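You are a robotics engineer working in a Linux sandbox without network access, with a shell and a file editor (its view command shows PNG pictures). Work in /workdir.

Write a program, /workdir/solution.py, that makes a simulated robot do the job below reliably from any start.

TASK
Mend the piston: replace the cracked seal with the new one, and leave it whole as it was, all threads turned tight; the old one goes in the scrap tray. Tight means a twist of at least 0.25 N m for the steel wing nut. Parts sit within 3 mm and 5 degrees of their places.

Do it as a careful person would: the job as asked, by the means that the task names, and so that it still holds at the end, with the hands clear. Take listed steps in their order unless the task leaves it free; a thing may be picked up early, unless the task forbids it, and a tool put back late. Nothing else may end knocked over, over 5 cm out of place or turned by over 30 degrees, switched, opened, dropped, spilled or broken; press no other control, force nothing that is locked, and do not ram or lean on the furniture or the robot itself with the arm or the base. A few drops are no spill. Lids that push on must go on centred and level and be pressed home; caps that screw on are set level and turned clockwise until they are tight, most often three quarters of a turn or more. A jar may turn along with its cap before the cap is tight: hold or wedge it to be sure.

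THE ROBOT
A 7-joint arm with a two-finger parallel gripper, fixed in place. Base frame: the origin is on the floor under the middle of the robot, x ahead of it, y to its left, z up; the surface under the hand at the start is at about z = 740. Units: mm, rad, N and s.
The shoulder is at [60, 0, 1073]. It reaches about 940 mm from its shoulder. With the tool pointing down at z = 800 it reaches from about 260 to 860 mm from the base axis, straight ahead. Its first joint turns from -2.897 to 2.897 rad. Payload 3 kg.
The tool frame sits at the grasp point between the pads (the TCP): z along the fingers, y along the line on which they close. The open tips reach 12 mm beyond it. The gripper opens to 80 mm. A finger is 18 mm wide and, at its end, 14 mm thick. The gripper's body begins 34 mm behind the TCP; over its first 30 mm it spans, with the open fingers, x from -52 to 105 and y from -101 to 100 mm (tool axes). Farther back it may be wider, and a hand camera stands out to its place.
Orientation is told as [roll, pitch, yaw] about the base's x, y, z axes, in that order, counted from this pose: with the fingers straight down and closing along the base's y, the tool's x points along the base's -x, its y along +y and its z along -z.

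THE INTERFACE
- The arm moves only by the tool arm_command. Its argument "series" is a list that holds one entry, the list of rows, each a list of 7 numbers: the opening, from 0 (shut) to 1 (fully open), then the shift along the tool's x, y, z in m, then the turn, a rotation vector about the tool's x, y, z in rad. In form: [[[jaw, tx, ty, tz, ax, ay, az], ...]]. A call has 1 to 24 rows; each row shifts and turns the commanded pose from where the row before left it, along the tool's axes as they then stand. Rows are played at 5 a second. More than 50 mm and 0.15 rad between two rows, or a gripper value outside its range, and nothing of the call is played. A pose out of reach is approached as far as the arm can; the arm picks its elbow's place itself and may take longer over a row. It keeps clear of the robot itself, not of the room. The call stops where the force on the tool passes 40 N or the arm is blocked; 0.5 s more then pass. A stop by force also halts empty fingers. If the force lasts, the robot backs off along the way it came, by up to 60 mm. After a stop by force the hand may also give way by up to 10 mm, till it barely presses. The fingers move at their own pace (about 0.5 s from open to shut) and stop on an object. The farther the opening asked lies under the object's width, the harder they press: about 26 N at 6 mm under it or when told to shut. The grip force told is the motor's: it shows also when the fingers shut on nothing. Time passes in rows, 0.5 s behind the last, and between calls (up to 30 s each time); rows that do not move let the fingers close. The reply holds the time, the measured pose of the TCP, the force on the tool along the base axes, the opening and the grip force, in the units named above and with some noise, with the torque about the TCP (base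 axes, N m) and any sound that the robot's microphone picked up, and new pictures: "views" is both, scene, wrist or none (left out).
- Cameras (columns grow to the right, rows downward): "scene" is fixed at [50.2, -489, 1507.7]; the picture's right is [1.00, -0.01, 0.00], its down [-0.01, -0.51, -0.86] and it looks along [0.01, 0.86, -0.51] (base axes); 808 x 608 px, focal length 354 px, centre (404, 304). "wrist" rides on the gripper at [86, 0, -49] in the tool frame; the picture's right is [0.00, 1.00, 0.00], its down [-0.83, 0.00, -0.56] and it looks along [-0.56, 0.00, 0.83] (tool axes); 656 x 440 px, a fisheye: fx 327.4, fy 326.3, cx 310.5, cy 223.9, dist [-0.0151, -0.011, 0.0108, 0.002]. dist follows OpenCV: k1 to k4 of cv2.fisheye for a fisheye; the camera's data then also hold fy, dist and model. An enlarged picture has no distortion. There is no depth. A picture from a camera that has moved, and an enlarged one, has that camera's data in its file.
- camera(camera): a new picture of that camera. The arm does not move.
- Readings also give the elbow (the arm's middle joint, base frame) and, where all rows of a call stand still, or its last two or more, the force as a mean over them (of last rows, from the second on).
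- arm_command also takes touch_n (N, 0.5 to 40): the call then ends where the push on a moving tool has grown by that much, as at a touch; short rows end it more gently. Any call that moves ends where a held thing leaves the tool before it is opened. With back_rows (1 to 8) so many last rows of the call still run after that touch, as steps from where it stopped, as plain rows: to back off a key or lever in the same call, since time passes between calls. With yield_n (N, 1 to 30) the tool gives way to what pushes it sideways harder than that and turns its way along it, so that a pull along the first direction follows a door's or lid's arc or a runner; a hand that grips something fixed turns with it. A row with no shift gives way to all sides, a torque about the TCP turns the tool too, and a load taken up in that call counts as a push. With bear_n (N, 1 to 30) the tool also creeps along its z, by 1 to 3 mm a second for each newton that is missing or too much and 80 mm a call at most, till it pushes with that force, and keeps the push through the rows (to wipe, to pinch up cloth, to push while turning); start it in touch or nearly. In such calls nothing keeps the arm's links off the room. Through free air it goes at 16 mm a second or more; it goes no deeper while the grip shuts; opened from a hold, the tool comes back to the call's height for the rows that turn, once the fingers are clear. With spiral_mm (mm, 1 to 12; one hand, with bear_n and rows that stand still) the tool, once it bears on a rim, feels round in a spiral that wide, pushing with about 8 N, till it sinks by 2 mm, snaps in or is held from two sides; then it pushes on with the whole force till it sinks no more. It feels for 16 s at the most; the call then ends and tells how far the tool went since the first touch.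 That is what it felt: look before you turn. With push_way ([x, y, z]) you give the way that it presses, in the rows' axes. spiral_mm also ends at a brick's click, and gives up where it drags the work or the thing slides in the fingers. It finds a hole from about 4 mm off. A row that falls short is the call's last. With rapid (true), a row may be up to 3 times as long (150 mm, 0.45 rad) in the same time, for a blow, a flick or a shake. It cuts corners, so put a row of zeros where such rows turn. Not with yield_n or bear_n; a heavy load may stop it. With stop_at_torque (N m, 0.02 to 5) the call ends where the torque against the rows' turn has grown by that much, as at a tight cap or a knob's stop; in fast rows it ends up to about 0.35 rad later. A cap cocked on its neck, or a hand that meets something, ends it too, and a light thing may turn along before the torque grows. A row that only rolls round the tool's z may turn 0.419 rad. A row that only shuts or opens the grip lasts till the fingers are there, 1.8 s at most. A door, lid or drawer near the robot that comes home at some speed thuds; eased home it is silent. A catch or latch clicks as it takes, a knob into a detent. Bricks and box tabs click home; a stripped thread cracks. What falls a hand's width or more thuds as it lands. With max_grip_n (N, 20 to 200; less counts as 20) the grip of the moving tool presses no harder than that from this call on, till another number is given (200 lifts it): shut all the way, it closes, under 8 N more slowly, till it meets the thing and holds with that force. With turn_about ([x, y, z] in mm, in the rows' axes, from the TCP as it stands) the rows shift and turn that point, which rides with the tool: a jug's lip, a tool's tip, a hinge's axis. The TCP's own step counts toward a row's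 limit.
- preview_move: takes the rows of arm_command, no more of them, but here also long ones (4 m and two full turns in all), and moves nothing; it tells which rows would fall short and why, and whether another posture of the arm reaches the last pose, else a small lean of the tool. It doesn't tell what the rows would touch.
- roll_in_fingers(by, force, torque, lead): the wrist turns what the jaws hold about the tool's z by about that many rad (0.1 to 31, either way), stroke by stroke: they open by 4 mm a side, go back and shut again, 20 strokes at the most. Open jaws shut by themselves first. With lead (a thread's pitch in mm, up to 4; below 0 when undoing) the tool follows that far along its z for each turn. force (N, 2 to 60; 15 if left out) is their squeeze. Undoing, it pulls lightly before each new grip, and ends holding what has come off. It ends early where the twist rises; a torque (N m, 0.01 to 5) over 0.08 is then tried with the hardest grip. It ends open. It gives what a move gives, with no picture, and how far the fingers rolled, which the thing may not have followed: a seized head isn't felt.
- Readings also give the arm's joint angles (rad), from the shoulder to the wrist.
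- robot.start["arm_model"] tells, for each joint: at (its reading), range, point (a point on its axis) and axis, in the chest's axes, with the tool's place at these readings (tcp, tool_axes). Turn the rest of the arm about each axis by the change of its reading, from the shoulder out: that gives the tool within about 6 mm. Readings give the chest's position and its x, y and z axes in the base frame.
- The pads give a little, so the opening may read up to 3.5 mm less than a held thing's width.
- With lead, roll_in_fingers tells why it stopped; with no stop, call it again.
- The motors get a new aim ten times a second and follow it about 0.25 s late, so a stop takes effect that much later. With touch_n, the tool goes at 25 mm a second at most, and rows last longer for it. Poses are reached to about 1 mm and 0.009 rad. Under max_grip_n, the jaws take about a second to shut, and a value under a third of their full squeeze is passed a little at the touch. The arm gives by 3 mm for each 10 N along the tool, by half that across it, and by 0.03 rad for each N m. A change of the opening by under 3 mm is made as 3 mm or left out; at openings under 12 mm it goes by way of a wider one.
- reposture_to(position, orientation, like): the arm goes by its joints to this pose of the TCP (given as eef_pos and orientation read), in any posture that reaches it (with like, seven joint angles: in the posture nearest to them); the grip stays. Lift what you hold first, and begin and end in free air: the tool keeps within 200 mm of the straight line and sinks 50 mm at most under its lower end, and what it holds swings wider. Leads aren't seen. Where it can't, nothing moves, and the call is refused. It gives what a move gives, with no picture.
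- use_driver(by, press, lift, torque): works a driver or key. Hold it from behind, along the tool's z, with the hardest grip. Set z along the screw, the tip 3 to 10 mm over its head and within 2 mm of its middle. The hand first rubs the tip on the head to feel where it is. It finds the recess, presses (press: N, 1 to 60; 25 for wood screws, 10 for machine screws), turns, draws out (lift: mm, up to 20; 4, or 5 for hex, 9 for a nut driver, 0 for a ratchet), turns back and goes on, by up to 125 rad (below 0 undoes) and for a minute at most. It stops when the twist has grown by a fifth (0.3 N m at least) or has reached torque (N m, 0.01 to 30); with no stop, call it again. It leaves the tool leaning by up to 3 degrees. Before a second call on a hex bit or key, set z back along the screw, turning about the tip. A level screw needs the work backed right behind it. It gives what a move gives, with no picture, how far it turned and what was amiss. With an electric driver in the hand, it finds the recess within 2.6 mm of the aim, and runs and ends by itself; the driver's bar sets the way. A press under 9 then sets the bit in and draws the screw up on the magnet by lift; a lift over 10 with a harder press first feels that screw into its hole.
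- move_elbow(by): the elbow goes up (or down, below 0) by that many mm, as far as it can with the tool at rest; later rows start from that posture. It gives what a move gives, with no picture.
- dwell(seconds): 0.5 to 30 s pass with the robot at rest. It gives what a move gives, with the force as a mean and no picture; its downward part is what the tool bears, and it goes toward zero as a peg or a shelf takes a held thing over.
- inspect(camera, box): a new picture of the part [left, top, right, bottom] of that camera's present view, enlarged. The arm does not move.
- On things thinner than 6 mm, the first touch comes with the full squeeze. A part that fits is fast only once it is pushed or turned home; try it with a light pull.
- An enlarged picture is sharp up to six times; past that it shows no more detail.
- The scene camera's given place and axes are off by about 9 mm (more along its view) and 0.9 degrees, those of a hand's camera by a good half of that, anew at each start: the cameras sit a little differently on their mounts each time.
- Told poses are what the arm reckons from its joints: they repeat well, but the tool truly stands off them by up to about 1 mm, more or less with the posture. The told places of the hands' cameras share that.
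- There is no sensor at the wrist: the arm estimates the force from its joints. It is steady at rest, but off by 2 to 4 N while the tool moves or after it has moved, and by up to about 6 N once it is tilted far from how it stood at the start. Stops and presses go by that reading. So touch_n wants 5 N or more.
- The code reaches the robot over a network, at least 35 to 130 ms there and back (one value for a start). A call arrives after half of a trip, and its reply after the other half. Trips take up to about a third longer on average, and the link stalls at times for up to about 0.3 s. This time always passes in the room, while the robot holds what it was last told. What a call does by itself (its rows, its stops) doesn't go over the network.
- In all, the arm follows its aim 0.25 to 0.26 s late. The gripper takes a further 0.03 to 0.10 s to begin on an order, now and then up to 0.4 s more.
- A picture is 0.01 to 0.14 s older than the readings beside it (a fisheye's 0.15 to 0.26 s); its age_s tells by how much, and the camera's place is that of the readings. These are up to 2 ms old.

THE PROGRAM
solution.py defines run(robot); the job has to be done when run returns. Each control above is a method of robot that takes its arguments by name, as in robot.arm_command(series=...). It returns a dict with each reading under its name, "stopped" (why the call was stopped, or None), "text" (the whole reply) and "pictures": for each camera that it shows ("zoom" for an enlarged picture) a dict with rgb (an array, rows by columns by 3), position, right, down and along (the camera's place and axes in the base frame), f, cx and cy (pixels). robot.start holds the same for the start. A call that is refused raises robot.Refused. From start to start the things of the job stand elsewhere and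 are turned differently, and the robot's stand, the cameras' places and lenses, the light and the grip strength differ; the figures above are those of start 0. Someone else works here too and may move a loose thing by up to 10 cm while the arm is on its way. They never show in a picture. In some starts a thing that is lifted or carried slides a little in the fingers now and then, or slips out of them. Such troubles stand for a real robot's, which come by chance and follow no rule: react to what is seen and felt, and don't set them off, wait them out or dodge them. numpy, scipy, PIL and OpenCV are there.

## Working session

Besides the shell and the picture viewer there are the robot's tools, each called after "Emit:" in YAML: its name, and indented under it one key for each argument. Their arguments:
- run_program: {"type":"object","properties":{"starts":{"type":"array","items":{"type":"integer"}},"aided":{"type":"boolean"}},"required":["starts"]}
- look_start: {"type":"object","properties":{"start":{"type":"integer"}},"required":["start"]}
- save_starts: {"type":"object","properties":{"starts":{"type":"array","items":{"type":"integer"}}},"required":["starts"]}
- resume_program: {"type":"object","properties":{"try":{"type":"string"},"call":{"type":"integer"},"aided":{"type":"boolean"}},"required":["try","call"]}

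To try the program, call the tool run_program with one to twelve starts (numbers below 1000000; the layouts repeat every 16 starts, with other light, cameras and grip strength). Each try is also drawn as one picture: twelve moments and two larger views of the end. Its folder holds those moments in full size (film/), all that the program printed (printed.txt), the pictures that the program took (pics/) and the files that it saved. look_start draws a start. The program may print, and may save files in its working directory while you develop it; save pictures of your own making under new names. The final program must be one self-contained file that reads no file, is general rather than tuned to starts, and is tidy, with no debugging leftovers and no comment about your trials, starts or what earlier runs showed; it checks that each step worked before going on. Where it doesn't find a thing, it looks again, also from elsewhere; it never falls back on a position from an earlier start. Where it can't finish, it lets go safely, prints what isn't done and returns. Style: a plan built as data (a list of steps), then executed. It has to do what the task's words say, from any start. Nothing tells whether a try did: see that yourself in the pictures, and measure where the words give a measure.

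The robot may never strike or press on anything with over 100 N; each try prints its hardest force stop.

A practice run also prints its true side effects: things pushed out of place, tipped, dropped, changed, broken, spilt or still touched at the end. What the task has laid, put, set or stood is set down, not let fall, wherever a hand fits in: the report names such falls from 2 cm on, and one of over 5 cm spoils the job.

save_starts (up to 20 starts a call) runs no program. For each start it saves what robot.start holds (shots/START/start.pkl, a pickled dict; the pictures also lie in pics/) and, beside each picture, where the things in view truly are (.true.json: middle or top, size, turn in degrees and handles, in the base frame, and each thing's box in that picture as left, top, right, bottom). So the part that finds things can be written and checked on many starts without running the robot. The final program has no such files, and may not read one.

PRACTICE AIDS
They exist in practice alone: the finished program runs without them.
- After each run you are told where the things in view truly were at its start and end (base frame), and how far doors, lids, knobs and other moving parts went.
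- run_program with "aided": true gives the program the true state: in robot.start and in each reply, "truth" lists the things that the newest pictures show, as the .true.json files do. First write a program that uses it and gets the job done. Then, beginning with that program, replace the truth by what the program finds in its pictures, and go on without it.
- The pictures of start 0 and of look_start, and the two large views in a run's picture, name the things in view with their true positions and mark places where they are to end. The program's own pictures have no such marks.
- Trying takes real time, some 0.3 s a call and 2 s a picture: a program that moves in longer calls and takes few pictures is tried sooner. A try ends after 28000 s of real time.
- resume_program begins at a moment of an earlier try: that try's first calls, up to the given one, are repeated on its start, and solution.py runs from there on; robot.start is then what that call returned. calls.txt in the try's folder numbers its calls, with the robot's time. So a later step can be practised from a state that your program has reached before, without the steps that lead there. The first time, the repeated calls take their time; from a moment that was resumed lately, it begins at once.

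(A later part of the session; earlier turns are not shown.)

```bash
cd /workdir && cat dev/build.sh && dev/build.sh final && awk 'length>120' solution.py && python3 -m py_compile solution.py && wc -l solution.py && ls
```

```text
#!/bin/bash
cd /workdir; cat src/*.py > /tmp/clean.py
if [ "$1" = final ]; then cp /tmp/clean.py solution.py; else cat /tmp/clean.py dev/hook.py $1 > solution.py; fi
python3 -c "exec(open('/workdir/solution.py').read().replace(\"open('log.txt', 'a')\",'None'))" && wc -l /tmp/clean.py
1561 /tmp/clean.py
1561 solution.py
__pycache__
dev
pics
runs
shots
solution.py
src
start0
```

```bash
cd /workdir && sed -n 1,520p solution.py
```

```text
"""Replace the cracked seal of a pump piston that stands in a bench clamp.

The wing nut and the follower are set aside, the cracked seal goes in the scrap
tray, and the new seal, the follower and the nut go back on the rod.  Things are
found by colour in a plan view of the bench and then measured by fitting their
outlines to enlarged pictures of the wrist camera.  Units: mm, rad, N.
"""
from contextlib import suppress
from dataclasses import dataclass, replace
from functools import cached_property, lru_cache
from itertools import chain, product, repeat
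from typing import Callable

import cv2
import numpy as np
from numpy.linalg import inv, norm
from scipy.spatial.transform import Rotation


class Trouble(Exception):
    """A step did not go as meant; it can be tried again."""


class Stuck(Trouble):
    """A joint of the arm is at its end."""


class Slip(Trouble):
    def __init__(self, part):
        super().__init__(f"the {part.name} slipped out of the fingers")
        self.part = part


# ------------------------------------------------------------------ geometry

UP = np.array([0.0, 0.0, 1.0])
FINGERS_DOWN = np.diag([-1.0, 1.0, -1.0])
SHOULDER = np.array([60.0, 0.0, 1073.0])
MID_YAW = np.pi / 4         # hand's yaw, from the arm's bearing, with the last joint in mid range
YAW_SWING = 2.6             # usable turn to either side of that
WRIST_GIVE = 0.03           # rad for each N m


def frame(place=(0, 0, 0), axes=None):
    pose = np.eye(4)
    pose[:3, 3] = place
    if axes is not None:
        pose[:3, :3] = axes
    return pose


def turn(vector):
    return Rotation.from_rotvec(vector).as_matrix()


def turn_of(pose):
    return Rotation.from_matrix(pose[:3, :3]).as_rotvec()


def carry(pose, points):
    return points @ pose[:3, :3].T + pose[:3, 3]


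def shifted(pose, by):
    return frame(pose[:3, 3] + by, pose[:3, :3])


def raised(pose, by):
    return shifted(pose, by * UP)


def spun(pose, about, angle):
    """The pose turned about the plumb line through a place."""
    return frame(about + turn(angle * UP) @ (pose[:3, 3] - about), turn(angle * UP) @ pose[:3, :3])


def nudged(pose, change):
    """The pose shifted by change[:3] and turned about its own origin by change[3:]."""
    return frame(pose[:3, 3] + change[:3], turn(change[3:6]) @ pose[:3, :3])


def unit(vectors):
    return vectors / np.maximum(norm(vectors, axis=-1, keepdims=True), 1e-9)


def heading(angle):
    return np.array([np.cos(angle), np.sin(angle), 0.0])


def wrap(angle, period=2 * np.pi):
    return (angle + period / 2) % period - period / 2


def apart(a, b):
    """Distance in plan."""
    return norm(np.asarray(a)[..., :2] - np.asarray(b)[..., :2], axis=-1)


def bearing(place):
    return np.arctan2(place[1] - SHOULDER[1], place[0] - SHOULDER[0])


def swing(a, b):
    """The shortest rotation vector that takes direction a to direction b."""
    across = np.cross(a, b)
    return unit(across) * np.arctan2(norm(across), a @ b)


def yaw_of(pose):
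    return np.arctan2(pose[1, 0], pose[0, 0])


def fallen(pose):
    return pose[2, 2] < 0.98


def tool_pose(place, yaw, lean=(0, 0, 0)):
    return frame(place, turn(lean) @ turn(yaw * UP) @ FINGERS_DOWN)


def yaw_and_lean(tool):
    """The inverse of tool_pose, with the yaw counted as the last joint reaches it."""
    lean = swing(-UP, tool[:3, 2])
    middle = bearing(tool[:3, 3]) + MID_YAW
    return middle + wrap(yaw_of(turn(-lean) @ tool[:3, :3] @ FINGERS_DOWN) - middle), lean


def wrist_pose(tool):
    """The tool's pose without the last joint's turn."""
    return tool_pose(tool[:3, 3], bearing(tool[:3, 3]), yaw_and_lean(tool)[1])


def in_reach(tool):
    flange = tool[:3, 3] - 207 * tool[:3, 2] - SHOULDER
    wrist = flange - 88 * unit(flange - (flange @ tool[:3, 2]) * tool[:3, 2])
    twist = yaw_and_lean(tool)[0] - bearing(tool[:3, 3]) - MID_YAW
    outward = tool[:3, 2] @ heading(bearing(tool[:3, 3]))
    return norm(wrist) < 708 and apart(tool[:3, 3], SHOULDER) > 270 and abs(twist) < YAW_SWING and outward < 0.42


def way(start, goal, pace, twist):
    """Tool poses from start to goal in even steps, round the robot and within the last joint's range."""
    a, b = (np.r_[bearing(pose[:3, 3]), apart(pose[:3, 3], SHOULDER), pose[2, 3], np.hstack(yaw_and_lean(pose))]
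            for pose in (start, goal))
    length = norm((b - a)[:3] * [max(a[1], b[1]), 1, 1])
    count = int(np.ceil(max(length / pace, (abs(b[3] - a[3]) + norm(b[4:] - a[4:])) / twist, 1) - 1e-6))
    return [tool_pose([*(SHOULDER + radius * heading(angle))[:2], z], yaw, lean)
            for angle, radius, z, yaw, *lean in np.linspace(a, b, count + 1)[1:]]


def grid(*spans):
    """All combinations of values from -span to span, for each (span, step)."""
    axes = [np.arange(-np.floor(span / step), np.floor(span / step) + 1) * step for span, step in spans]
    return np.stack(np.meshgrid(*axes, indexing="ij"), -1).reshape(-1, len(spans))


# -------------------------------------------------------------------- shapes

class Shape:
    """A rigid thing: outlines (r, z) turned about z, straight edges, solid blocks and a pair of wings."""

    CELL, FLOOR = 0.1, -60.0    # of the (r, z) sections

    def __init__(self, outlines=(), wires=(), blocks=(), wing=None, spacing=1.5):
        self.outlines = [np.array(outline, float) for outline in outlines]
        self.blocks = np.array(blocks, float).reshape(-1, 2, 3)
        self.wing = None if wing is None else np.array(wing, float)
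        self.wires = list(wires)
        self.spacing = spacing
        if wing is not None:
            for side, face in product((-1, 1), (-WING_HALF, WING_HALF)):
                corners = [(side * x, face, z) for x, z in wing]
                self.wires += zip(corners, corners[1:])

    def _section(self, outlines):
        mask = np.zeros((1400, 320), np.uint8)
        for outline in outlines:
            cv2.fillPoly(mask, [np.round((outline - [0, self.FLOOR]) / self.CELL).astype(np.int32)], 1)
        return cv2.erode(mask, np.ones((7, 7), np.uint8)) > 0

    @cached_property
    def _sections(self):
        return self._section(self.outlines), self._section([] if self.wing is None else [self.wing])

    def _solid(self, points):
        """Whether each point lies within an outline or a wing."""
        x, y, z = np.moveaxis(points, -1, 0)
        body, wing = self._sections
        row = np.clip((z - self.FLOOR) / self.CELL + 0.5, 0, body.shape[0] - 1).astype(int)
        radius, span = (np.minimum(r / self.CELL + 0.5, body.shape[1] - 1).astype(int)
                        for r in (np.hypot(x, y), abs(x)))
        return body[row, radius] | wing[row, span] & (abs(y) < WING_HALF)

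    def distance(self, points):
        """From each point to the nearest block."""
        points = points[..., None, :]
        beyond = np.maximum(np.maximum(self.blocks[:, 0] - points, points - self.blocks[:, 1]), 0)
        return norm(beyond, axis=-1).min(-1)

    def hides(self, eye, points, margin=0.0):
        """Whether the thing, with its blocks grown by the margin, lies between the eye and each point."""
        rate = 1 / (points - eye + 1e-9)
        hidden = np.zeros(len(points), bool)
        for low, high in self.blocks:
            a, b = (low - margin - eye) * rate, (high + margin - eye) * rate
            hidden |= np.maximum(np.minimum(a, b).max(1), 0) < np.minimum(np.maximum(a, b).min(1), 1)
        if self.outlines:
            steps = 0.6 + 0.2 * np.arange(110)[:, None] ** 1.3
            hidden |= self._solid(points[:, None] + unit(eye - points)[:, None] * steps).any(1)
        return hidden

    def _along(self, a, b):
        a, b = np.array(a, float), np.array(b, float)
        count = max(1, round(norm(b - a) / self.spacing))
        return a + np.outer((np.arange(count) + 0.5) / count, b - a), np.tile(unit(b - a), (count, 1))

    def _ring(self, radius, z):
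        angle = np.linspace(0, 2 * np.pi, round(2 * np.pi * radius / self.spacing), endpoint=False)
        outward = np.column_stack([np.cos(angle), np.sin(angle), 0 * angle])
        return radius * outward + z * UP, np.cross(UP, outward)

    def _corners(self, sharp):
        """The outlines' sharp or blunt corners, each with the directions of the two sides that meet there."""
        for outline in self.outlines:
            sides = unit(np.roll(outline, -1, 0) - outline)
            for corner, before, after in zip(outline, np.roll(sides, 1, 0), sides):
                if corner[0] > 0 and (before @ after < 0.76) == sharp:
                    yield corner, before, after

    @cached_property
    def creases(self):
        """Points on the sharp edges, and the edges' directions there."""
        pieces = [self._along(a, b) for a, b in self.wires]
        pieces += [self._ring(*corner) for corner, _, _ in self._corners(sharp=True)]
        return [np.vstack(column) for column in zip(*pieces)]

    @cached_property
    def skin(self):
        """Points on all edges, sharp or blunt."""
        return np.vstack([self.creases[0], *(self._ring(*corner)[0] for corner, _, _ in self._corners(sharp=False))])

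    @cached_property
    def ball(self):
        """The middle and the radius of a ball that holds the thing."""
        middle = (self.skin.min(0) + self.skin.max(0)) / 2
        return middle, norm(self.skin - middle, axis=1).max()

    def lowest(self, pose):
        return carry(pose, self.skin)[:, 2].min()

    def stood_on(self, place, axes):
        """The pose with these axes in which the thing rests on a place, with its middle over it."""
        pose = frame(axes=axes)
        return shifted(pose, place - [*carry(pose, self.ball[0])[:2], self.lowest(pose)])

    def edges(self, eye):
        """The sharp edges and the contours of the round faces, as seen from this place."""
        pieces = [self.creases]
        for corner, *sides in self._corners(sharp=False):
            points, tangents = self._ring(*corner)
            outward, sight = np.cross(tangents, UP), eye - points
            facing = [((dz * outward - dr * UP) * sight).sum(1) > 0 for dr, dz in sides]
            pieces.append((points[facing[0] != facing[1]], tangents[facing[0] != facing[1]]))
        for outline in self.outlines:
            for (r0, z0), (r1, z1) in zip(outline, outline[1:]):
                if z1 - z0 < 2:
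                    continue
                cosine = (r0 + (r1 - r0) * (eye[2] - z0) / (z1 - z0)) / max(np.hypot(*eye[:2]), 1e-6)
                for side in (-1, 1) if abs(cosine) < 1 else ():
                    outward = heading(np.arctan2(eye[1], eye[0]) + side * np.arccos(cosine))
                    pieces.append(self._along(r0 * outward + z0 * UP, r1 * outward + z1 * UP))
        return [np.vstack(column) for column in zip(*pieces)]


def lifted(outline, by):
    return [(r, z + by) for r, z in outline]


def rectangle(half_x, half_y, z, corner=13.0):
    """The four sides as wires, without the rounded corners."""
    x, y = half_x - corner, half_y - corner
    return ([((-x, s * half_y, z), (x, s * half_y, z)) for s in (-1, 1)]
            + [((s * half_x, -y, z), (s * half_x, y, z)) for s in (-1, 1)])


def mirrored(blocks):
    """The blocks and their mirror images across y = 0."""
    return list(blocks) + [((x0, -y1, z0), (x1, -y0, z1)) for (x0, y0, z0), (x1, y1, z1) in blocks]


def hand(opening, extra=()):
    """The gripper in the tool frame: fingers, body, the box on its flank and the arm's last link."""
    y = opening / 2
    fingers = [((-9, y, -6), (9, y + 14.5, 12)), ((-9, y + 8, -16), (9, y + 27, -6)),
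               ((-9, y + 16, -34), (9, y + 40, -16))]
    return Shape(blocks=mirrored(fingers) + [
        ((-24, -101, -55), (24, 101, -34)), ((-33, -104, -105), (33, 104, -55)),
        ((-52, -20, -95), (-20, 20, -38)), ((-46, -46, -165), (46, 46, -105)),
        ((-32, -90, -165), (32, 0, -105)), *extra])


def pads(opening):
    """The edges of the two finger pads that face the wrist camera."""
    wires = []
    for side in (-1, 1):
        edges = [((8.7, 9.36, -4.9), (8.7, 9.36, 7)), ((8.7, 14.24, -4.9), (8.7, 14.24, 7)),
                 ((8, 0.7, 10.07), (8, 9.5, 10.07)), ((8.7, 0.7, -5.6), (8.7, 9.5, -5.6)),
                 ((-8.7, 0.7, -5.6), (-8.7, 8, -5.6)), ((-8.2, -0.18, -5.6), (-4.5, -0.18, -5.6)),
                 ((7.7, 8.28, -5.6), (-6.7, 8.28, -5.6))]
        wires += [[(x, side * (opening / 2 + y), z) for x, y, z in edge] for edge in edges]
    return Shape(wires=wires, spacing=0.8)


@dataclass(frozen=True, eq=False)
class Thing:
    """Something that stands on the bench; its frame has the origin in the middle of its foot."""
    name: str
    shape: Shape
    colour: str
    area: tuple             # least and greatest that it covers in a plan view, mm^2
    yaws: int               # headings to try within half a turn

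    def standing(self, place):
        return [frame(place, turn(np.pi * k / self.yaws * UP)) for k in range(self.yaws)]


@dataclass(frozen=True)
class Hold:
    """A way to grip a part."""
    height: float           # of the TCP along the part's axis
    width: float            # between the pads
    yaws: tuple = ()        # of the hand from the part's x; none given means any
    offset: float = 0.0     # of the TCP from the part's axis, along the line on which the fingers close
    drag: float = 0.0       # the TCP stands this much farther out, and a closing finger pulls the part to it


@dataclass(frozen=True, eq=False)
class Part(Thing):
    """A part of the piston."""
    seat: float             # height of its foot over the backing plate
    hold: Hold
    other_holds: tuple      # for where the hand has little room
    side_holds: tuple       # for when it has fallen over or leans on something
    falls: tuple            # how it may then lie: its tilt about x, and its roll about its axis

    def lying(self, place):
        return [self.shape.stood_on(place, turn(yaw * UP) @ turn([tilt, 0, 0]) @ turn(roll * UP))
                for tilt, roll in self.falls
                for yaw in np.arange(0, 2 * np.pi, 0.22 / (np.sin(tilt) if self.yaws == 1 else 1))]


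ANY_TILT = tuple((tilt, 0) for tilt in np.linspace(0.3, 3.14, 11))
WING_HALF = 2.0
WING = [(11, 2.2), (13, 2.2), (24, 15), (24.8, 17.5), (24, 25), (22.5, 27.4), (20, 28.1),
        (12.5, 26.6), (11, 25.2), (8, 14)]
CUP = Shape([[(5.75, 0), (23.3, 0), (27.1, 1.55), (28.35, 4.8), (28.4, 19), (26.85, 19), (22.9, 4), (5.75, 4)]])
NUT = Part("wing nut", Shape([[(5.15, 0), (11, 0), (11, 14), (5.15, 14)]], wing=WING), "steel", (250, 5000), 24,
           seat=34, hold=Hold(14, 22, (0,)),
           other_holds=(Hold(14, 22, (-0.55, -0.3, 0.3, 0.55)), Hold(24, 49, (np.pi / 2,))),
           side_holds=(Hold(18, 48, (np.pi / 2,)),),
           falls=((1.57, 0), (1.57, -0.35), (1.57, 0.35), (2.13, 0), (3.14, 0)))
FOLLOWER = Part("follower", Shape([[(5.5, 0), (22.85, 0), (22.85, 6), (12, 6), (12, 30), (5.5, 30)]]),
                "orange", (400, 5000), 1, seat=4, hold=Hold(29, 24), other_holds=(),
                side_holds=(Hold(22, 24),), falls=ANY_TILT)
BY_THE_WALL = tuple(Hold(20, 4.5, (), 26 * side, drag * side) for drag in (0, 26) for side in (1, -1))
OLD_SEAL = Part("cracked seal", CUP, "dull", (600, 7000), 1, seat=0, hold=Hold(19, 56.5), other_holds=BY_THE_WALL,
                side_holds=(Hold(14, 56.5), *BY_THE_WALL), falls=ANY_TILT)
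NEW_SEAL = replace(OLD_SEAL, name="new seal", colour="orange", area=(400, 7000))
TRAY_EDGES = rectangle(64.6, 54.6, 27.5) + rectangle(62.2, 52.2, 27) + rectangle(62.8, 52.8, 0)
TRAY = Thing("scrap tray", Shape(wires=TRAY_EDGES, blocks=[((-62, -52, 1), (62, 52, 24))], spacing=3.0),
             "red", (5000, 30000), 60)
TRAY_FLOOR = 4.0

# The piston's frame has the origin on top of the backing plate and x along the nut's wings.
ROD_TOP = 48.0
ROD = [(0, 0), (4.8, 0), (4.8, 47.1), (3.9, ROD_TOP), (0, ROD_TOP)]
PLATE = [(0, -6), (25.95, -6), (25.95, 0), (0, 0)]
PLATE_OVER_BENCH = 76.0
THREAD_PITCH, THREAD_LENGTH = 1.5, 9.0
WING_LEAD = 0.63            # the thread is this much longer than its whole turns
CLAMP = Shape(wires=rectangle(57, 12, -67, 0) + rectangle(34, 30, -66, 0) + rectangle(27, 25, -36, 0))
CLAMP_AREA = (1500, 16000)


@lru_cache(None)
def piston_with(*parts):
    """The rod and the backing plate with these parts on their seats."""
    return Shape([PLATE, ROD] + [lifted(part.shape.outlines[0], part.seat) for part in parts],
                 wing=lifted(WING, NUT.seat) if NUT in parts else None)


def piston_bounds(*parts):
    """Blocks that hold the clamp and the piston with these parts."""
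    blocks = [((-28, -28, -76), (28, 28, 19 if parts else 0)), ((-5, -5, 0), (5, 5, ROD_TOP))]
    blocks += [((-r, -r, 0), (r, r, top)) for part, r, top in ((FOLLOWER, 12, 34), (NUT, 24, 62)) if part in parts]
    return Shape(blocks=blocks)


# The wrist and the forearm's knuckle on its left, in a tool frame with x toward the robot.
WRIST = Shape(blocks=[((-55, -75, -280), (145, 75, -158)), ((30, 0, -265), (200, 135, -150))])
KNUCKLE = np.array([88, 130, -160])
CAMERA_BLOCK = (30, -24, -105), (106, 24, -34)
OVERHANGS = np.array([(106, 0, -34), (-52, 0, -38), (0, 101, -34), (0, -101, -34)])     # first to meet the bench
LOAD_BLOCK = (-30, -30, -16), (30, 30, 34)


# ------------------------------------------------------------------ pictures

SHIFT_AND_YAW = (3, 3, 3, 0, 0, 0.2)            # how far a fit may move a thing that stands upright
SHIFT_AND_TURN = (3, 3, 3, 0.1, 0.1, 0.2)       # and one that has fallen over


class View:
    """One picture of the wrist camera, with the pose that the tool had."""

    def __init__(self, picture, tool):
        self.picture, self.tool = picture, tool
        self.centre = np.array([picture["cx"], picture["cy"]])
        self.focal = np.array([picture["f"], picture.get("fy", picture["f"])])
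        self.size = np.array(picture["rgb"].shape[1::-1])
        self._responses = {}

    def pixels(self, points):
        """Where points, given in the camera's frame, fall in the picture."""
        flat = points[..., :2] / np.maximum(points[..., 2:], 1e-3)
        if self.picture.get("model") == "fisheye":
            radius = np.maximum(norm(flat, axis=-1, keepdims=True), 1e-9)
            angle = np.arctan(radius)
            flat = flat / radius * angle * np.polyval([*self.picture["dist"][::-1], 1], angle ** 2)
        return self.centre + self.focal * flat

    def shows(self, pixels, margin=4):
        return ((pixels > margin) & (pixels < self.size - 1 - margin)).all(-1)

    def project(self, points, tangents):
        """The pixels of edge points and the edges' normals in the picture."""
        pixels = self.pixels(points)
        along = unit(self.pixels(points + 0.01 * tangents) - pixels)
        return pixels, along[:, ::-1] * [-1, 1]

    @cached_property
    def slopes(self):
        tone = cv2.GaussianBlur(16 * np.sqrt(self.picture["rgb"].astype(np.float32) + 4), (0, 0), 1.3)
        return cv2.Sobel(tone, -1, 1, 0) / 8, cv2.Sobel(tone, -1, 0, 1) / 8

    @staticmethod
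    def _contrast(slope_x, slope_y, nx, ny):
        """The change of colour along a normal, and a rating from 0 to 1 as an edge with that normal."""
        across = np.sqrt(((slope_x * nx + slope_y * ny) ** 2).sum(-1))
        along = np.sqrt(((slope_x * ny - slope_y * nx) ** 2).sum(-1))
        clear = np.maximum(across - 2 * along - 0.4, 0)
        return across, clear / (clear + 2)

    def response(self, slack):
        """For eight directions, how clear an edge lies within `slack` pixels of each pixel."""
        if slack not in self._responses:
            disc = cv2.getStructuringElement(cv2.MORPH_ELLIPSE, (2 * slack + 1,) * 2)
            angles = np.arange(8, dtype=np.float32) * np.float32(np.pi / 8)
            ratings = [self._contrast(*self.slopes, np.cos(a), np.sin(a))[1] for a in angles]
            self._responses[slack] = np.pad(
                [cv2.GaussianBlur(cv2.dilate(rating, disc), (0, 0), 0.7 * slack) for rating in ratings],
                ((0, 0), (1, 1), (1, 1)))
        return self._responses[slack]

    def nearest_edges(self, pixels, normals, reach):
        """For each point, the offset along its normal to the best edge within reach, and its rating."""
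        steps = np.arange(-np.ceil(reach) - 0.5, np.ceil(reach) + 0.6, 0.5)
        probe = (pixels[:, None] + steps[:, None] * normals[:, None]).astype(np.float32)
        slopes = [cv2.remap(slope, probe, None, cv2.INTER_LINEAR) for slope in self.slopes]
        across, rating = self._contrast(*slopes, normals[:, :1, None], normals[:, 1:, None])
        before, here, after = across[:, :-2], across[:, 1:-1], across[:, 2:]
        rating = rating[:, 1:-1] * ((here > before) & (here >= after))
        best = np.arange(len(pixels)), (rating * np.exp(-(steps[1:-1] / reach) ** 2)).argmax(1)
        bend = np.minimum((before - 2 * here + after)[best], -1e-6)
        return steps[1:-1][best[1]] + np.clip(0.25 * (before - after)[best] / bend, -0.5, 0.5), rating[best]


def visible_edges(shape, pose, view, screens=()):
    """The shape's edges that the view shows, without doubles; all poses are in the camera's frame."""
    points, tangents = shape.edges(inv(pose)[:3, 3])
    seen = carry(pose, points)
    keep = view.shows(view.pixels(seen)) & (seen[:, 2] > 20)
    for body, place in [*screens, (shape, pose)]:
        keep[keep] = ~body.hides(inv(place)[:3, 3], carry(inv(place), seen[keep]))
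    cells = np.round(seen[keep, :2] / seen[keep, 2:] * pose[2, 3] / (0.6 * shape.spacing))
    keep = np.flatnonzero(keep)[np.sort(np.unique(cells @ [1, 1j], return_index=True)[1])]
    return points[keep], tangents[keep]


def rate_shifts(shape, pose, view, screens, shifts, step):
    """How well the shape's edges agree with the picture under each shift (all in the camera's frame)."""
    points, tangents = visible_edges(shape, pose, view, screens)
    if len(points) < 20:
        return np.zeros(len(shifts))
    some = np.linspace(0, len(points) - 1, min(len(points), 160)).astype(int)
    points = carry(pose, points[some])
    normals = view.project(points, tangents[some] @ pose[:3, :3].T)[1]
    direction = np.round(np.arctan2(normals[:, 1], normals[:, 0]) * 8 / np.pi).astype(int) % 8
    response = view.response(max(1, round(0.45 * step * view.focal[0] / pose[2, 3])))
    ratings = []
    for batch in np.array_split(shifts, 1 + len(shifts) // 4000):
        pixels = np.clip(view.pixels(points + batch[:, None]) + 1.5, 0, view.size + 1).astype(int)
        ratings.append(response[direction, pixels[..., 1], pixels[..., 0]].mean(1))
    return np.concatenate(ratings)


def adjust(sightings, poses, spread, reaches):
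    """Find the parameters x for which the shapes lie best on the pictures' edges.

    sightings holds (shape, view, screens); poses(x) gives each shape's pose in its camera's frame;
    spread is how far each parameter may be off.  Returns x and, for each sighting, the share of
    the shape's edges that was found, which is low too where the shape is mostly hidden.
    """
    spread = np.asarray(spread, float)
    x, free = np.zeros(len(spread)), np.flatnonzero(spread)
    edges = [visible_edges(shape, pose, view, screens)
             for (shape, view, screens), pose in zip(sightings, poses(x))]
    if min(len(points) for points, _ in edges) < 20:
        return x, np.zeros(len(sightings))
    for reach in np.repeat(reaches, 2):
```

```bash
cd /workdir && sed -n 520,1040p solution.py
```

```text
    for reach in np.repeat(reaches, 2):
        normal, pull, found = np.diag(spread[free] ** -2.0), -x[free] / spread[free] ** 2, []
        variants = [poses(x + 1e-4 * np.eye(len(x))[k]) for k in free]
        for i, pose in enumerate(poses(x)):
            (shape, view, _), (points, tangents) = sightings[i], edges[i]
            scale = view.focal[0] / pose[2, 3]
            pixels, normals = view.project(carry(pose, points), tangents @ pose[:3, :3].T)
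            window = max(reach * scale, 1.5)
            offset, rating = view.nearest_edges(pixels, normals, window)
            slope = np.column_stack([((view.pixels(carry(other[i], points)) - pixels) * normals).sum(1) / 1e-4
                                     for other in variants])
            weight = rating / (1 + (2.5 * offset / window) ** 2) / (0.6 * window) ** 2
            normal += slope.T @ (weight[:, None] * slope)
            pull += slope.T @ (weight * offset)
            hits = (rating > 0.2) & (abs(offset) < max(0.3 * scale, 1.0))
            found.append(hits.sum() / max(len(hits), 0.4 * len(shape.creases[0])))
        x[free] += np.linalg.solve(normal, pull)
    return x, np.array(found)


def match(shape, view, camera, guesses, spans, step, spread, screens=()):
    """The pose near one of the guesses that explains the view best, and the share of edges found.

    The search runs over a lattice of shifts, `spans` wide along x, y and z, and then over finer and
    finer ones round the best leads; spread is how far shift and turn may change in the last fit.
    """
    into_camera = inv(camera)
    screens = [(body, into_camera @ place) for body, place in screens]
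    lattice = grid(*((span / step, 1) for span in spans))
    on_lattice = np.array(spread) * np.r_[lattice.any(0), 1, 1, 1]

    def fitted(lead, spread, reaches):
        x, found = adjust([(shape, view, screens)], lambda x: [into_camera @ nudged(lead, x)], spread, reaches)
        return nudged(lead, x), found[0]

    while True:
        leads = []
        for guess in guesses:
            ratings = rate_shifts(shape, into_camera @ guess, view, screens, step * lattice @ camera[:3, :3], step)
            for _ in range(2):
                best = ratings.argmax()
                leads.append((ratings[best], shifted(guess, step * lattice[best])))
                ratings[norm(lattice - lattice[best], axis=1) < 1.9] = -1
        leads = [lead for _, lead in sorted(leads, key=lambda lead: -lead[0])[:max(3, len(guesses) // 4)]]
        if step < 1:
            return max((fitted(lead, spread, (0.9, 0.6, 0.4)) for lead in leads), key=lambda fit: fit[1])
        guesses = [fitted(lead, on_lattice, (1.2 * step, 0.7 * step))[0] for lead in leads]
        step /= 2.5


# ------------------------------------------------------------ arm and camera

class Arm:
    """Moves the tool to poses in the base frame and keeps track of the commanded pose."""

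    def __init__(self, robot):
        self.robot, self.reading = robot, robot.start
        self.aim, self.jaws = self.tool, min(self.opening, 80.0)
        self.load = None        # the part in the fingers
        self.held_at = 0.0      # the opening when they shut on it
        self.at_rest = True

    @property
    def tool(self):
        axes = Rotation.from_euler("xyz", self.reading["orientation"]).as_matrix()
        return frame(self.reading["eef_pos"], axes @ FINGERS_DOWN)

    @property
    def opening(self):
        return self.reading["opening"]

    def play(self, poses, openings=(), **guards):
        """Go through the poses, a row each, the first with these openings; returns whether a guard ended the move."""
        jaws = chain(openings, repeat(self.jaws))
        for first in range(0, len(poses), 24):
            batch = poses[first:first + 24]
            steps = [inv(a) @ b for a, b in zip([self.aim, *batch], batch)]
            rows = [np.r_[next(jaws) / 80, step[:3, 3] / 1000, turn_of(step)].round(7).tolist() for step in steps]
            self.reading = self.robot.arm_command(series=[rows], **guards)
            self.aim, self.at_rest = batch[-1], False
            stop = self.reading["stopped"] or ""
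            if "row's line" in stop:
                self.aim = raised(self.aim, self.tool[2, 3] - self.aim[2, 3])
            elif stop or "out of reach" in self.reading["text"]:
                self.aim = self.tool
            self.check_load()
            if "asked" in stop:
                return True
            if stop or norm(self.tool[:3, 3] - batch[-1][:3, 3]) > 12:
                self.aim = self.tool
                raise Trouble(f"the arm was stopped ({stop})") if stop else Stuck("the arm fell short of its aim")
        return False

    def unwind(self, goal):
        """Go by the joints to a pose in free air, in a posture like the one at the start."""
        with suppress(Stuck):
            self.play([raised(self.aim, height) for height in (40, 80, 120)])
        orientation = Rotation.from_matrix(goal[:3, :3] @ FINGERS_DOWN).as_euler("xyz")
        self.reading = self.robot.reposture_to(position=goal[:3, 3].tolist(), orientation=orientation.tolist(),
                                               like=self.robot.start["joint angles"])
        self.aim, self.at_rest = self.tool, False

    def check_load(self):
        if self.load and self.opening < self.held_at - min(6, self.held_at / 2):
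            part, self.load = self.load, None
            raise Slip(part)

    def move(self, goal, pace=40.0, twist=0.14, **guards):
        return self.play(way(self.aim, goal, pace, twist), **guards)

    def feel_to(self, goal, pace=4.0, push=6.0):
        """Go straight up or down, slowly at the end; returns whether the tool met something."""
        near = raised(goal, np.clip(self.aim[2, 3] - goal[2, 3], -7.5, 7.5))
        if self.play(way(self.aim, near, pace, 0.14) + way(near, goal, 1.5, 0.14), touch_n=push):
            return True
        held_back = self.tool[2, 3] - goal[2, 3]
        if abs(held_back) > 3:
            self.play([raised(goal, held_back)])
        return abs(held_back) > 3

    def feel_for_hole(self):
        """Bear down lightly and circle till the load drops on."""
        down = self.aim[:3, :3].T @ -UP
        self.reading = self.robot.arm_command(series=[[[self.jaws / 80, 0, 0, 0, 0, 0, 0]] * 2], bear_n=6,
                                              spiral_mm=3, push_way=down.round(4).tolist())
        self.aim, self.at_rest = self.tool, False
        self.check_load()

    def line_up(self, goal, within):
        """Come straight down to the pose, and again until the tool stands true."""
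        for _ in range(4):
            self.move(raised(goal, 10), pace=25)
            self.move(goal, pace=4)
            self.aim = self.tool
            if apart(self.aim[:3, 3], goal[:3, 3]) < within:
                return

    def open(self, width):
        self.jaws, self.load = min(width, 80.0), None
        self.play([self.aim])

    def shut(self, slowly=False):
        """Shut the fingers; slowly, they do not strike a part that lies flat on the bench."""
        openings, self.jaws = np.arange(self.jaws - 4, 14, -4) if slowly else (), 0.0
        self.play([self.aim] * (len(openings) + 2), openings)
        self.held_at = self.opening

    def settle(self):
        if not self.at_rest:
            self.reading, self.at_rest = self.robot.dwell(seconds=0.5), True
            self.check_load()

    @property
    def torque(self):
        """On the tool, about the vertical; the joints' friction gives it an offset that changes as they move."""
        return self.reading["ft_torque"][2]

    def release_twist(self, width):
        """Open the fingers; returns the twist that they bore, by the drop in torque and the wrist's spring."""
        torque, wound = self.torque, self.tool
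        self.open(width)
        spring = turn_of(wound @ inv(self.tool))[2]
        return (torque - self.torque + spring / WRIST_GIVE) / 2


class Eye:
    """The wrist camera, and where it truly sits on the tool."""

    def __init__(self, arm):
        self.arm = arm
        picture = arm.reading["pictures"]["wrist"]
        self.lens = View(picture, arm.tool)
        axes = np.column_stack([picture[axis] for axis in ("right", "down", "along")])
        self.mount = inv(arm.tool) @ frame(picture["position"], axes)
        self.fingers = []       # sightings of the open fingers

    def camera(self, view):
        return view.tool @ self.mount

    def wide(self):
        self.arm.settle()
        return View(self.arm.robot.camera(camera="wrist")["pictures"]["wrist"], self.arm.tool)

    def close_up(self, place, radius):
        self.arm.settle()
        seen = carry(inv(self.arm.tool @ self.mount), place)
        half = int(np.clip(radius * self.lens.focal[0] / norm(seen), 55, self.lens.size.min() / 2))
        middle = np.clip(self.lens.pixels(seen), half, self.lens.size - half).astype(int)
        reply = self.arm.robot.inspect(camera="wrist", box=np.r_[middle - half, middle + half].tolist())
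        return View(reply["pictures"]["zoom"], self.arm.tool)

    def measure(self, shape, guesses, search, spread, screens=()):
        """Take a close-up and fit the shape to it; returns the pose, the share of edges found and the view.

        search is how far to look sideways and in height, and in what steps; spread is how far
        shift and turn may then change.
        """
        sideways, height, step = search
        middle, radius = shape.ball
        view = self.close_up(carry(guesses[0], middle), 1.1 * radius + sideways)
        screens = [(hand(self.arm.opening), view.tool), *screens]
        spans = sideways, sideways, height
        return *match(shape, view, self.camera(view), guesses, spans, step, spread, screens), view

    def align_on_fingers(self):
        """Find the camera's place roughly, from the open fingers."""
        self.arm.open(80)
        shape = pads(self.arm.opening)
        views = [self.close_up(carry(self.arm.tool, np.array([0, side * 48, 2])), 30) for side in (-1, 1)]
        shifts, leads = grid((18, 1), (18, 1), (26, 1)), []
        for roll in np.linspace(-0.036, 0.036, 7):
            tool = nudged(inv(self.mount), np.r_[0, 0, 0, roll * UP])
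            ratings = sum(rate_shifts(shape, tool, view, [], shifts, 1.0) for view in views)
            leads.append((ratings.max(), shifted(tool, shifts[ratings.argmax()])))
        _, tool = max(leads, key=lambda lead: lead[0])
        self.fingers = [(shape, view, []) for view in views]
        x, found = adjust(self.fingers, lambda x: [tool @ nudged(np.eye(4), x)] * 2,
                          (3, 3, 3, 0.015, 0.015, 0.015), (1.5, 1, 0.6, 0.4))
        if found.min() < 0.6:
            raise Trouble("the fingers are not clear in the picture")
        self.mount = inv(tool @ nudged(np.eye(4), x))

    def align_on(self, shape, pose, views):
        """Fit the camera's place and the pose of a shape seen from several sides; returns that pose."""
        tool = inv(self.mount)

        def poses(x):
            moved = tool @ nudged(np.eye(4), x)
            return [moved @ inv(view.tool) @ nudged(pose, x[6:]) for view in views] + [moved] * 2

        sightings = [(shape, view, []) for view in views] + self.fingers
        x, found = adjust(sightings, poses, (2, 2, 2, 0.015, 0.015, 0, 3, 3, 3, 0, 0, 0.2),
                          (2.5, 1.5, 1, 0.6, 0.4))
        if found.min() < 0.4:
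            raise Trouble("the pictures of the piston do not agree")
        self.mount = inv(poses(x)[-1])
        return nudged(pose, x[6:])


# ----------------------------------------------------------------- the bench

def tone(rgb, size):
    return np.log(cv2.medianBlur(np.ascontiguousarray(rgb), size).astype(np.float32) + 12)


def disc(radius):
    return cv2.getStructuringElement(cv2.MORPH_ELLIPSE, (2 * int(radius) + 1,) * 2)


def largest(mask):
    count, labels, stats, _ = cv2.connectedComponentsWithStats(mask.astype(np.uint8), connectivity=4)
    return labels == (1 + stats[1:, cv2.CC_STAT_AREA].argmax() if count > 1 else -1)


def coloured(tint, colour):
    """Which of these tones, taken against the bench's grey, have the colour."""
    red, yellow = tint[..., 0] - tint[..., 1], tint[..., 1] - tint[..., 2]
    orange = (red > 0.12) & (yellow > 0.22)
    bright_red = (red > 0.65) & (yellow < 0.25)
    return {"green": red < -0.09, "red": bright_red, "orange": orange, "dull": ~orange & (red < 0.65),
            "steel": ~bright_red}[colour]


class Bench:
    """The bench top in plan, put together from wide pictures."""

    CELL = 4.0

    def __init__(self):
        self.height = 740.0
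        self.cells = np.stack(np.meshgrid(np.arange(-100, 1200, self.CELL), np.arange(-1000, 1000, self.CELL),
                                          indexing="ij"), -1)
        self.bare = np.zeros(self.cells.shape[:2], bool)    # when last seen
        self.top = self.bare.astype(np.uint8)               # seen bare at any time, with the small things on it
        self.eye = self.seen = self.grey = self.tint = None     # of the last picture

    def places(self, cells):
        return np.concatenate([cells, np.full(cells.shape[:-1] + (1,), self.height)], -1)

    def index(self, places):
        return tuple(np.round((places[..., :2] - self.cells[0, 0]) / self.CELL).astype(int).T)

    def take_in(self, view, camera, screens):
        """Enter what a wide picture shows, save where a screen (shape, pose) hides the bench."""
        self.eye = camera[:3, 3]
        points = self.places(self.cells)
        rays = carry(inv(camera), points)
        pixels = view.pixels(rays).astype(np.float32)
        self.seen = (view.shows(pixels) & (unit(rays)[..., 2] > 0.55)
                     & (apart(points, self.eye) < 2.0 * (self.eye[2] - self.height)))
        for shape, pose in screens:
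            self.seen[self.seen] = ~shape.hides(carry(inv(pose), self.eye), carry(inv(pose), points[self.seen]), 4)
        rgb = view.picture["rgb"]
        without_joints = tone(cv2.morphologyEx(rgb, cv2.MORPH_CLOSE, disc(2)), 5)
        warmth = cv2.blur(without_joints[..., 0] - without_joints[..., 2], (3, 3))
        smooth = ((cv2.morphologyEx(without_joints, cv2.MORPH_GRADIENT, disc(1)).max(-1) < 0.075)
                  & (cv2.morphologyEx(warmth, cv2.MORPH_GRADIENT, disc(3)) < 0.085))
        plain = largest(cv2.morphologyEx(smooth.astype(np.uint8), cv2.MORPH_OPEN, disc(2)))
        self.grey = np.median(without_joints[plain], 0)
        self.tint = cv2.remap(tone(rgb, 3) - self.grey, pixels, None, cv2.INTER_LINEAR)
        plain = cv2.remap(plain.astype(np.uint8), pixels, None, cv2.INTER_NEAREST)
        specks = cv2.morphologyEx(plain, cv2.MORPH_CLOSE, disc(2)) > 0
        self.bare[self.seen] = (specks & (np.ptp(self.tint, axis=-1) < 0.45))[self.seen]
        self.top = cv2.morphologyEx(self.top | self.bare, cv2.MORPH_CLOSE, disc(90 / self.CELL))

    def spots(self, colour, area):
        """Places where the last picture shows a patch of this colour and area on the bench or in the tray."""
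        ground = self.bare | (colour == "orange") & coloured(self.tint, "red")
        mask = coloured(self.tint, colour).astype(np.uint8)
        if colour in ("dull", "steel"):
            mask = cv2.erode(mask, disc(5))
        mask = cv2.morphologyEx(mask & self.seen & ~self.bare, cv2.MORPH_CLOSE, disc(1))
        _, labels, stats, _ = cv2.connectedComponentsWithStats(mask)
        sizes = stats[:, cv2.CC_STAT_AREA] * self.CELL ** 2
        found = []
        for label in np.flatnonzero((sizes > area[0]) & (sizes < area[1])):
            patch = (labels == label).astype(np.uint8)
            around = (cv2.dilate(patch, disc(7)) > cv2.dilate(patch, disc(3))) & self.seen
            if around.any() and ground[around].mean() > 0.3 and self.top[patch > 0].mean() > 0.5:
                place = self.places(self.cells[patch > 0].mean(0))
                found.append(place + (self.eye - place) * [1, 1, 0] * 15 / (self.eye[2] - self.height))
        return found

    def room(self):
        """For each cell, how far the bare bench reaches to all sides."""
        return cv2.distanceTransform(self.bare.astype(np.uint8), cv2.DIST_L2, 5) * self.CELL

    def fence(self):
        """Points on a wall behind the open bench top: whatever stands beyond it may be tall."""
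        line = np.vstack(cv2.findContours(self.top, cv2.RETR_LIST, cv2.CHAIN_APPROX_NONE)[0])[::3, 0]
        foot = self.places(self.cells[line[:, 1], line[:, 0]])
        foot = foot[self.top[self.index(foot + 16 * unit(SHOULDER - foot))] > 0]
        return np.vstack([foot + height * UP for height in range(10, 300, 40)])


# --------------------------------------------------- finding things and room

LEAST_ROOM = 1.5            # between the hand and anything but the part


class Scene:
    """What stands where, how to look at it and where the hand fits in."""

    def __init__(self, arm):
        self.arm, self.eye, self.bench = arm, Eye(arm), Bench()
        self.piston = None
        self.stack = [OLD_SEAL, FOLLOWER, NUT]      # the parts on the rod
        self.poses = {}                             # where things were last seen
        self.in_hand = None                         # the load's pose in the tool frame
        self.askew = 0.0                            # turns every look, to see things from another side

    # Getting about

    def rise(self):
        missing = self.bench.height + 180 - self.arm.aim[2, 3]
        if missing > 1:
            self.arm.move(raised(self.arm.aim, missing), pace=25)

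    def fly(self, goal):
        """Go to the pose: up, across and down, unless it is next to the present one."""
        if apart(self.arm.aim[:3, 3], goal[:3, 3]) > 8 or norm(turn_of(inv(self.arm.aim) @ goal)) > 0.15:
            self.rise()
            above = raised(goal, max(self.bench.height + 180 - goal[2, 3], 0))
            self.arm.move(above, pace=30 if self.arm.load else 45)
        if norm(self.arm.aim - goal) > 0.01:
            self.arm.move(goal, pace=25)

    def obstacles(self, apart_from):
        """Points on the things that stand on the bench, and plumb below them."""
        bodies = [(thing.shape, pose) for thing, pose in self.poses.items()
                  if thing not in (apart_from, self.arm.load, *self.stack)]
        bodies += [(piston_with(*self.stack), self.piston), (CLAMP, self.piston)]
        points = np.vstack([carry(pose, shape.skin[::3]) for shape, pose in bodies])
        points = np.vstack([points - depth * UP for depth in range(0, 130, 16)])
        return points[points[:, 2] > self.bench.height]

    def clears_bench(self, tool):
        lowest = min(*carry(tool, OVERHANGS)[:, 2], carry(wrist_pose(tool), KNUCKLE)[2])
        return lowest > self.bench.height + 5

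    def roomiest(self, tools, opening, apart_from=None):
        """The best of these tool poses to come down to, and the hand's clearance there."""
        tools = [tool for tool in tools if in_reach(tool) and in_reach(raised(tool, 100)) and self.clears_bench(tool)]
        if not tools:
            return None, 0.0
        between_pads = (-9, -opening / 2, -6), (9, opening / 2, 12)
        body = hand(opening, [CAMERA_BLOCK, between_pads])
        things, fence = (points[apart(points, tools[0][:3, 3]) < 380]
                         for points in (self.obstacles(apart_from), self.bench.fence()))
        choices = []
        for tool in tools:
            yaw, lean = yaw_and_lean(tool)
            pairs = (body, tool, things), (body, tool, fence), (WRIST, wrist_pose(tool), things)
            room = min(shape.distance(carry(inv(pose), points)).min(initial=22) for shape, pose, points in pairs)
            choices.append((6 * np.sqrt(room) - 40 * norm(lean) - 2 * abs(yaw - bearing(tool[:3, 3])), tool, room))
        return max(choices, key=lambda choice: choice[0])[1:]

    def free_spot(self):
        """A place on the bare bench, in easy reach and well clear of everything."""
        cells, room = self.bench.cells, self.bench.room()
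        for thing, pose in self.poses.items():
            if thing not in (self.arm.load, *self.stack):
                room = np.minimum(room, apart(cells, pose[:3, 3]) - thing.shape.ball[1])
        gap, radius = apart(cells, self.piston[:3, 3]), apart(cells, SHOULDER)
        merit = (np.minimum(room, 130) - 0.1 * gap - 0.6 * np.maximum(240 - gap, 0)
                 - np.maximum(abs(radius - 550) - 110, 0))
        best = np.unravel_index(merit.argmax(), merit.shape)
        if room[best] < 45:
            raise Trouble("there is no free place on the bench")
        return self.bench.places(cells[best])

    # Looking

    def vantage(self, place, back, height, yaw=0.0, lean=0.0):
        """A tool pose that far back from a place and over the bench, with the yaw from the arm's bearing."""
        angle = bearing(place)
        radius = max(apart(place, SHOULDER) - back, 350)
        return tool_pose([*(SHOULDER + radius * heading(angle))[:2], self.bench.height + height],
                         angle + yaw + self.askew, -lean * heading(angle + np.pi / 2))

    def lookouts(self):
        """Poses from which the whole bench is seen."""
        middle = bearing((self.arm.tool if self.piston is None else self.piston)[:3, 3])
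        return [self.vantage(SHOULDER + radius * heading(np.clip(middle + side, -1.4, 1.4)), 0, 350, lean=lean)
                for side, radius, lean in ((0.4, 430, 0.3), (-0.4, 430, 0.3), (-0.4, 350, 0), (0.4, 350, 0),
                                           (0.2, 600, 0.1), (-0.2, 600, 0.1), (-1, 350, 0), (1, 350, 0))]

    def look_round(self, lookout=None):
        if lookout is not None:
            self.fly(lookout)
        view = self.eye.wide()
        screens = [(hand(self.arm.opening, [LOAD_BLOCK] if self.arm.load else []), view.tool)]
        if self.piston is not None:
            screens.append((piston_bounds(*self.stack), self.piston))
        self.bench.take_in(view, self.eye.camera(view), screens)

    def screens(self, apart_from):
        """What may hide a thing in a close-up."""
        screens = [(part.shape, self.poses[part]) for part in self.stack if part is not apart_from]
        screens.append((piston_with(), self.piston))
        if self.arm.load:
            screens.append((self.arm.load.shape, self.arm.tool @ self.in_hand))
        return screens

    def find_piston(self):
        """Try each green patch on the bench for the clamp with the piston on it."""
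        for lookout in [None, *self.lookouts()]:
            self.look_round(lookout)
            for spot in sorted(self.bench.spots("green", CLAMP_AREA), key=lambda spot: apart(spot, SHOULDER)):
                self.fly(self.vantage(spot, 190, 290))
                self.eye.align_on_fingers()
                self.look_round()
                spot = min(self.bench.spots("green", CLAMP_AREA), key=lambda seen: apart(seen, spot), default=spot)
                guesses = NUT.standing(spot + PLATE_OVER_BENCH * UP)
                pose, share, _ = self.eye.measure(piston_with(*self.stack), guesses, (30, 15, 3), SHIFT_AND_YAW)
                if share > 0.4:
                    return self.gauge_piston(pose)
        raise Trouble("the piston is nowhere to be seen")

    def gauge_piston(self, pose):
        """Measure the piston from several sides, which also tells the camera's true place."""
        shape, poses, views = piston_with(*self.stack), [], []
        for back, height, yaw in ((20, 200, 0), (0, 190, -1.5), (0, 190, 1.5)):
            self.bench.height = pose[2, 3] - PLATE_OVER_BENCH
            self.arm.move(self.vantage(pose[:3, 3], back, height, yaw))
            guesses = [pose] if poses else NUT.standing(pose[:3, 3])
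            pose, share, view = self.eye.measure(shape, guesses, (9, 9, 1.5), SHIFT_AND_YAW)
            if share < 0.5:
                raise Trouble("the piston is not clear in the picture")
            poses.append(pose)
            views.append(view)
        pose = frame(np.mean([seen[:3, 3] for seen in poses], 0), pose[:3, :3])
        self.piston = self.eye.align_on(shape, pose, views)
        self.bench.height = self.piston[2, 3] - PLATE_OVER_BENCH
        self.poses.update({part: self.seat(part) for part in self.stack})

    def seat(self, part):
        return raised(self.piston, part.seat)

    def see_on_rod(self, part, guesses, span, least=0.5):
        """Whether the camera shows the part on the rod, within span of the guesses' height."""
        guesses = [frame([*self.piston[:2, 3], guess[2, 3]], guess[:3, :3]) for guess in guesses]
        sideways, spread = (0, (0.3, 0.3, 2, 0, 0, 0.2)) if part is NUT else (1.5, (1, 1, 2, 0.02, 0.02, 0))
        pose, share, view = self.eye.measure(part.shape, guesses, (sideways, span, 1.5), spread, self.screens(part))
        seen = share > least and self.has_colour(part, pose, view)
        if seen:
            self.poses[part] = pose
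        return seen

    def over_seat(self, part):
        return self.poses[part][2, 3] - self.seat(part)[2, 3]

    def has_colour(self, thing, pose, view):
        """Tells the two seals apart."""
        if thing.shape is not CUP:
            return True
        wall = carry(inv(self.eye.camera(view)) @ pose, CUP.creases[0] * [0.85, 0.85, 0.5] + 5 * UP)
        pixels = view.pixels(wall)
        column, row = pixels[view.shows(pixels)].astype(int).T
        red, _, blue = (tone(view.picture["rgb"], 5)[row, column] - self.bench.grey).T
        return (np.median(red - blue) > 0.6) == (thing.colour == "orange")

    def recognise(self, thing, guesses, span, least=0.5):
        """Whether a close-up shows the thing within span of the guesses."""
        lying = fallen(guesses[0])
        search = span, 5 if lying and len(guesses) == 1 else 0, max(1.2, span / 12)
        spread = SHIFT_AND_TURN if lying else SHIFT_AND_YAW
        pose, share, view = self.eye.measure(thing.shape, guesses, search, spread, self.screens(thing))
        seen = share > least and self.has_colour(thing, pose, view)
        if seen:
            self.poses[thing] = pose
        return seen

    def resting(self, thing, place):
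        """The poses that a thing may have about a place, on the bench or in the tray: upright, then fallen."""
        place = self.bench.places(place[:2])
        if thing is TRAY:
            return [thing.standing(place)]
        by_tray = TRAY in self.poses and apart(place, self.poses[TRAY][:3, 3]) < 90
        in_tray = thing.standing(place + TRAY_FLOOR * UP) if by_tray else []
        return [thing.standing(place) + in_tray, thing.lying(place + TRAY_FLOOR / 2 * by_tray * UP)]
```

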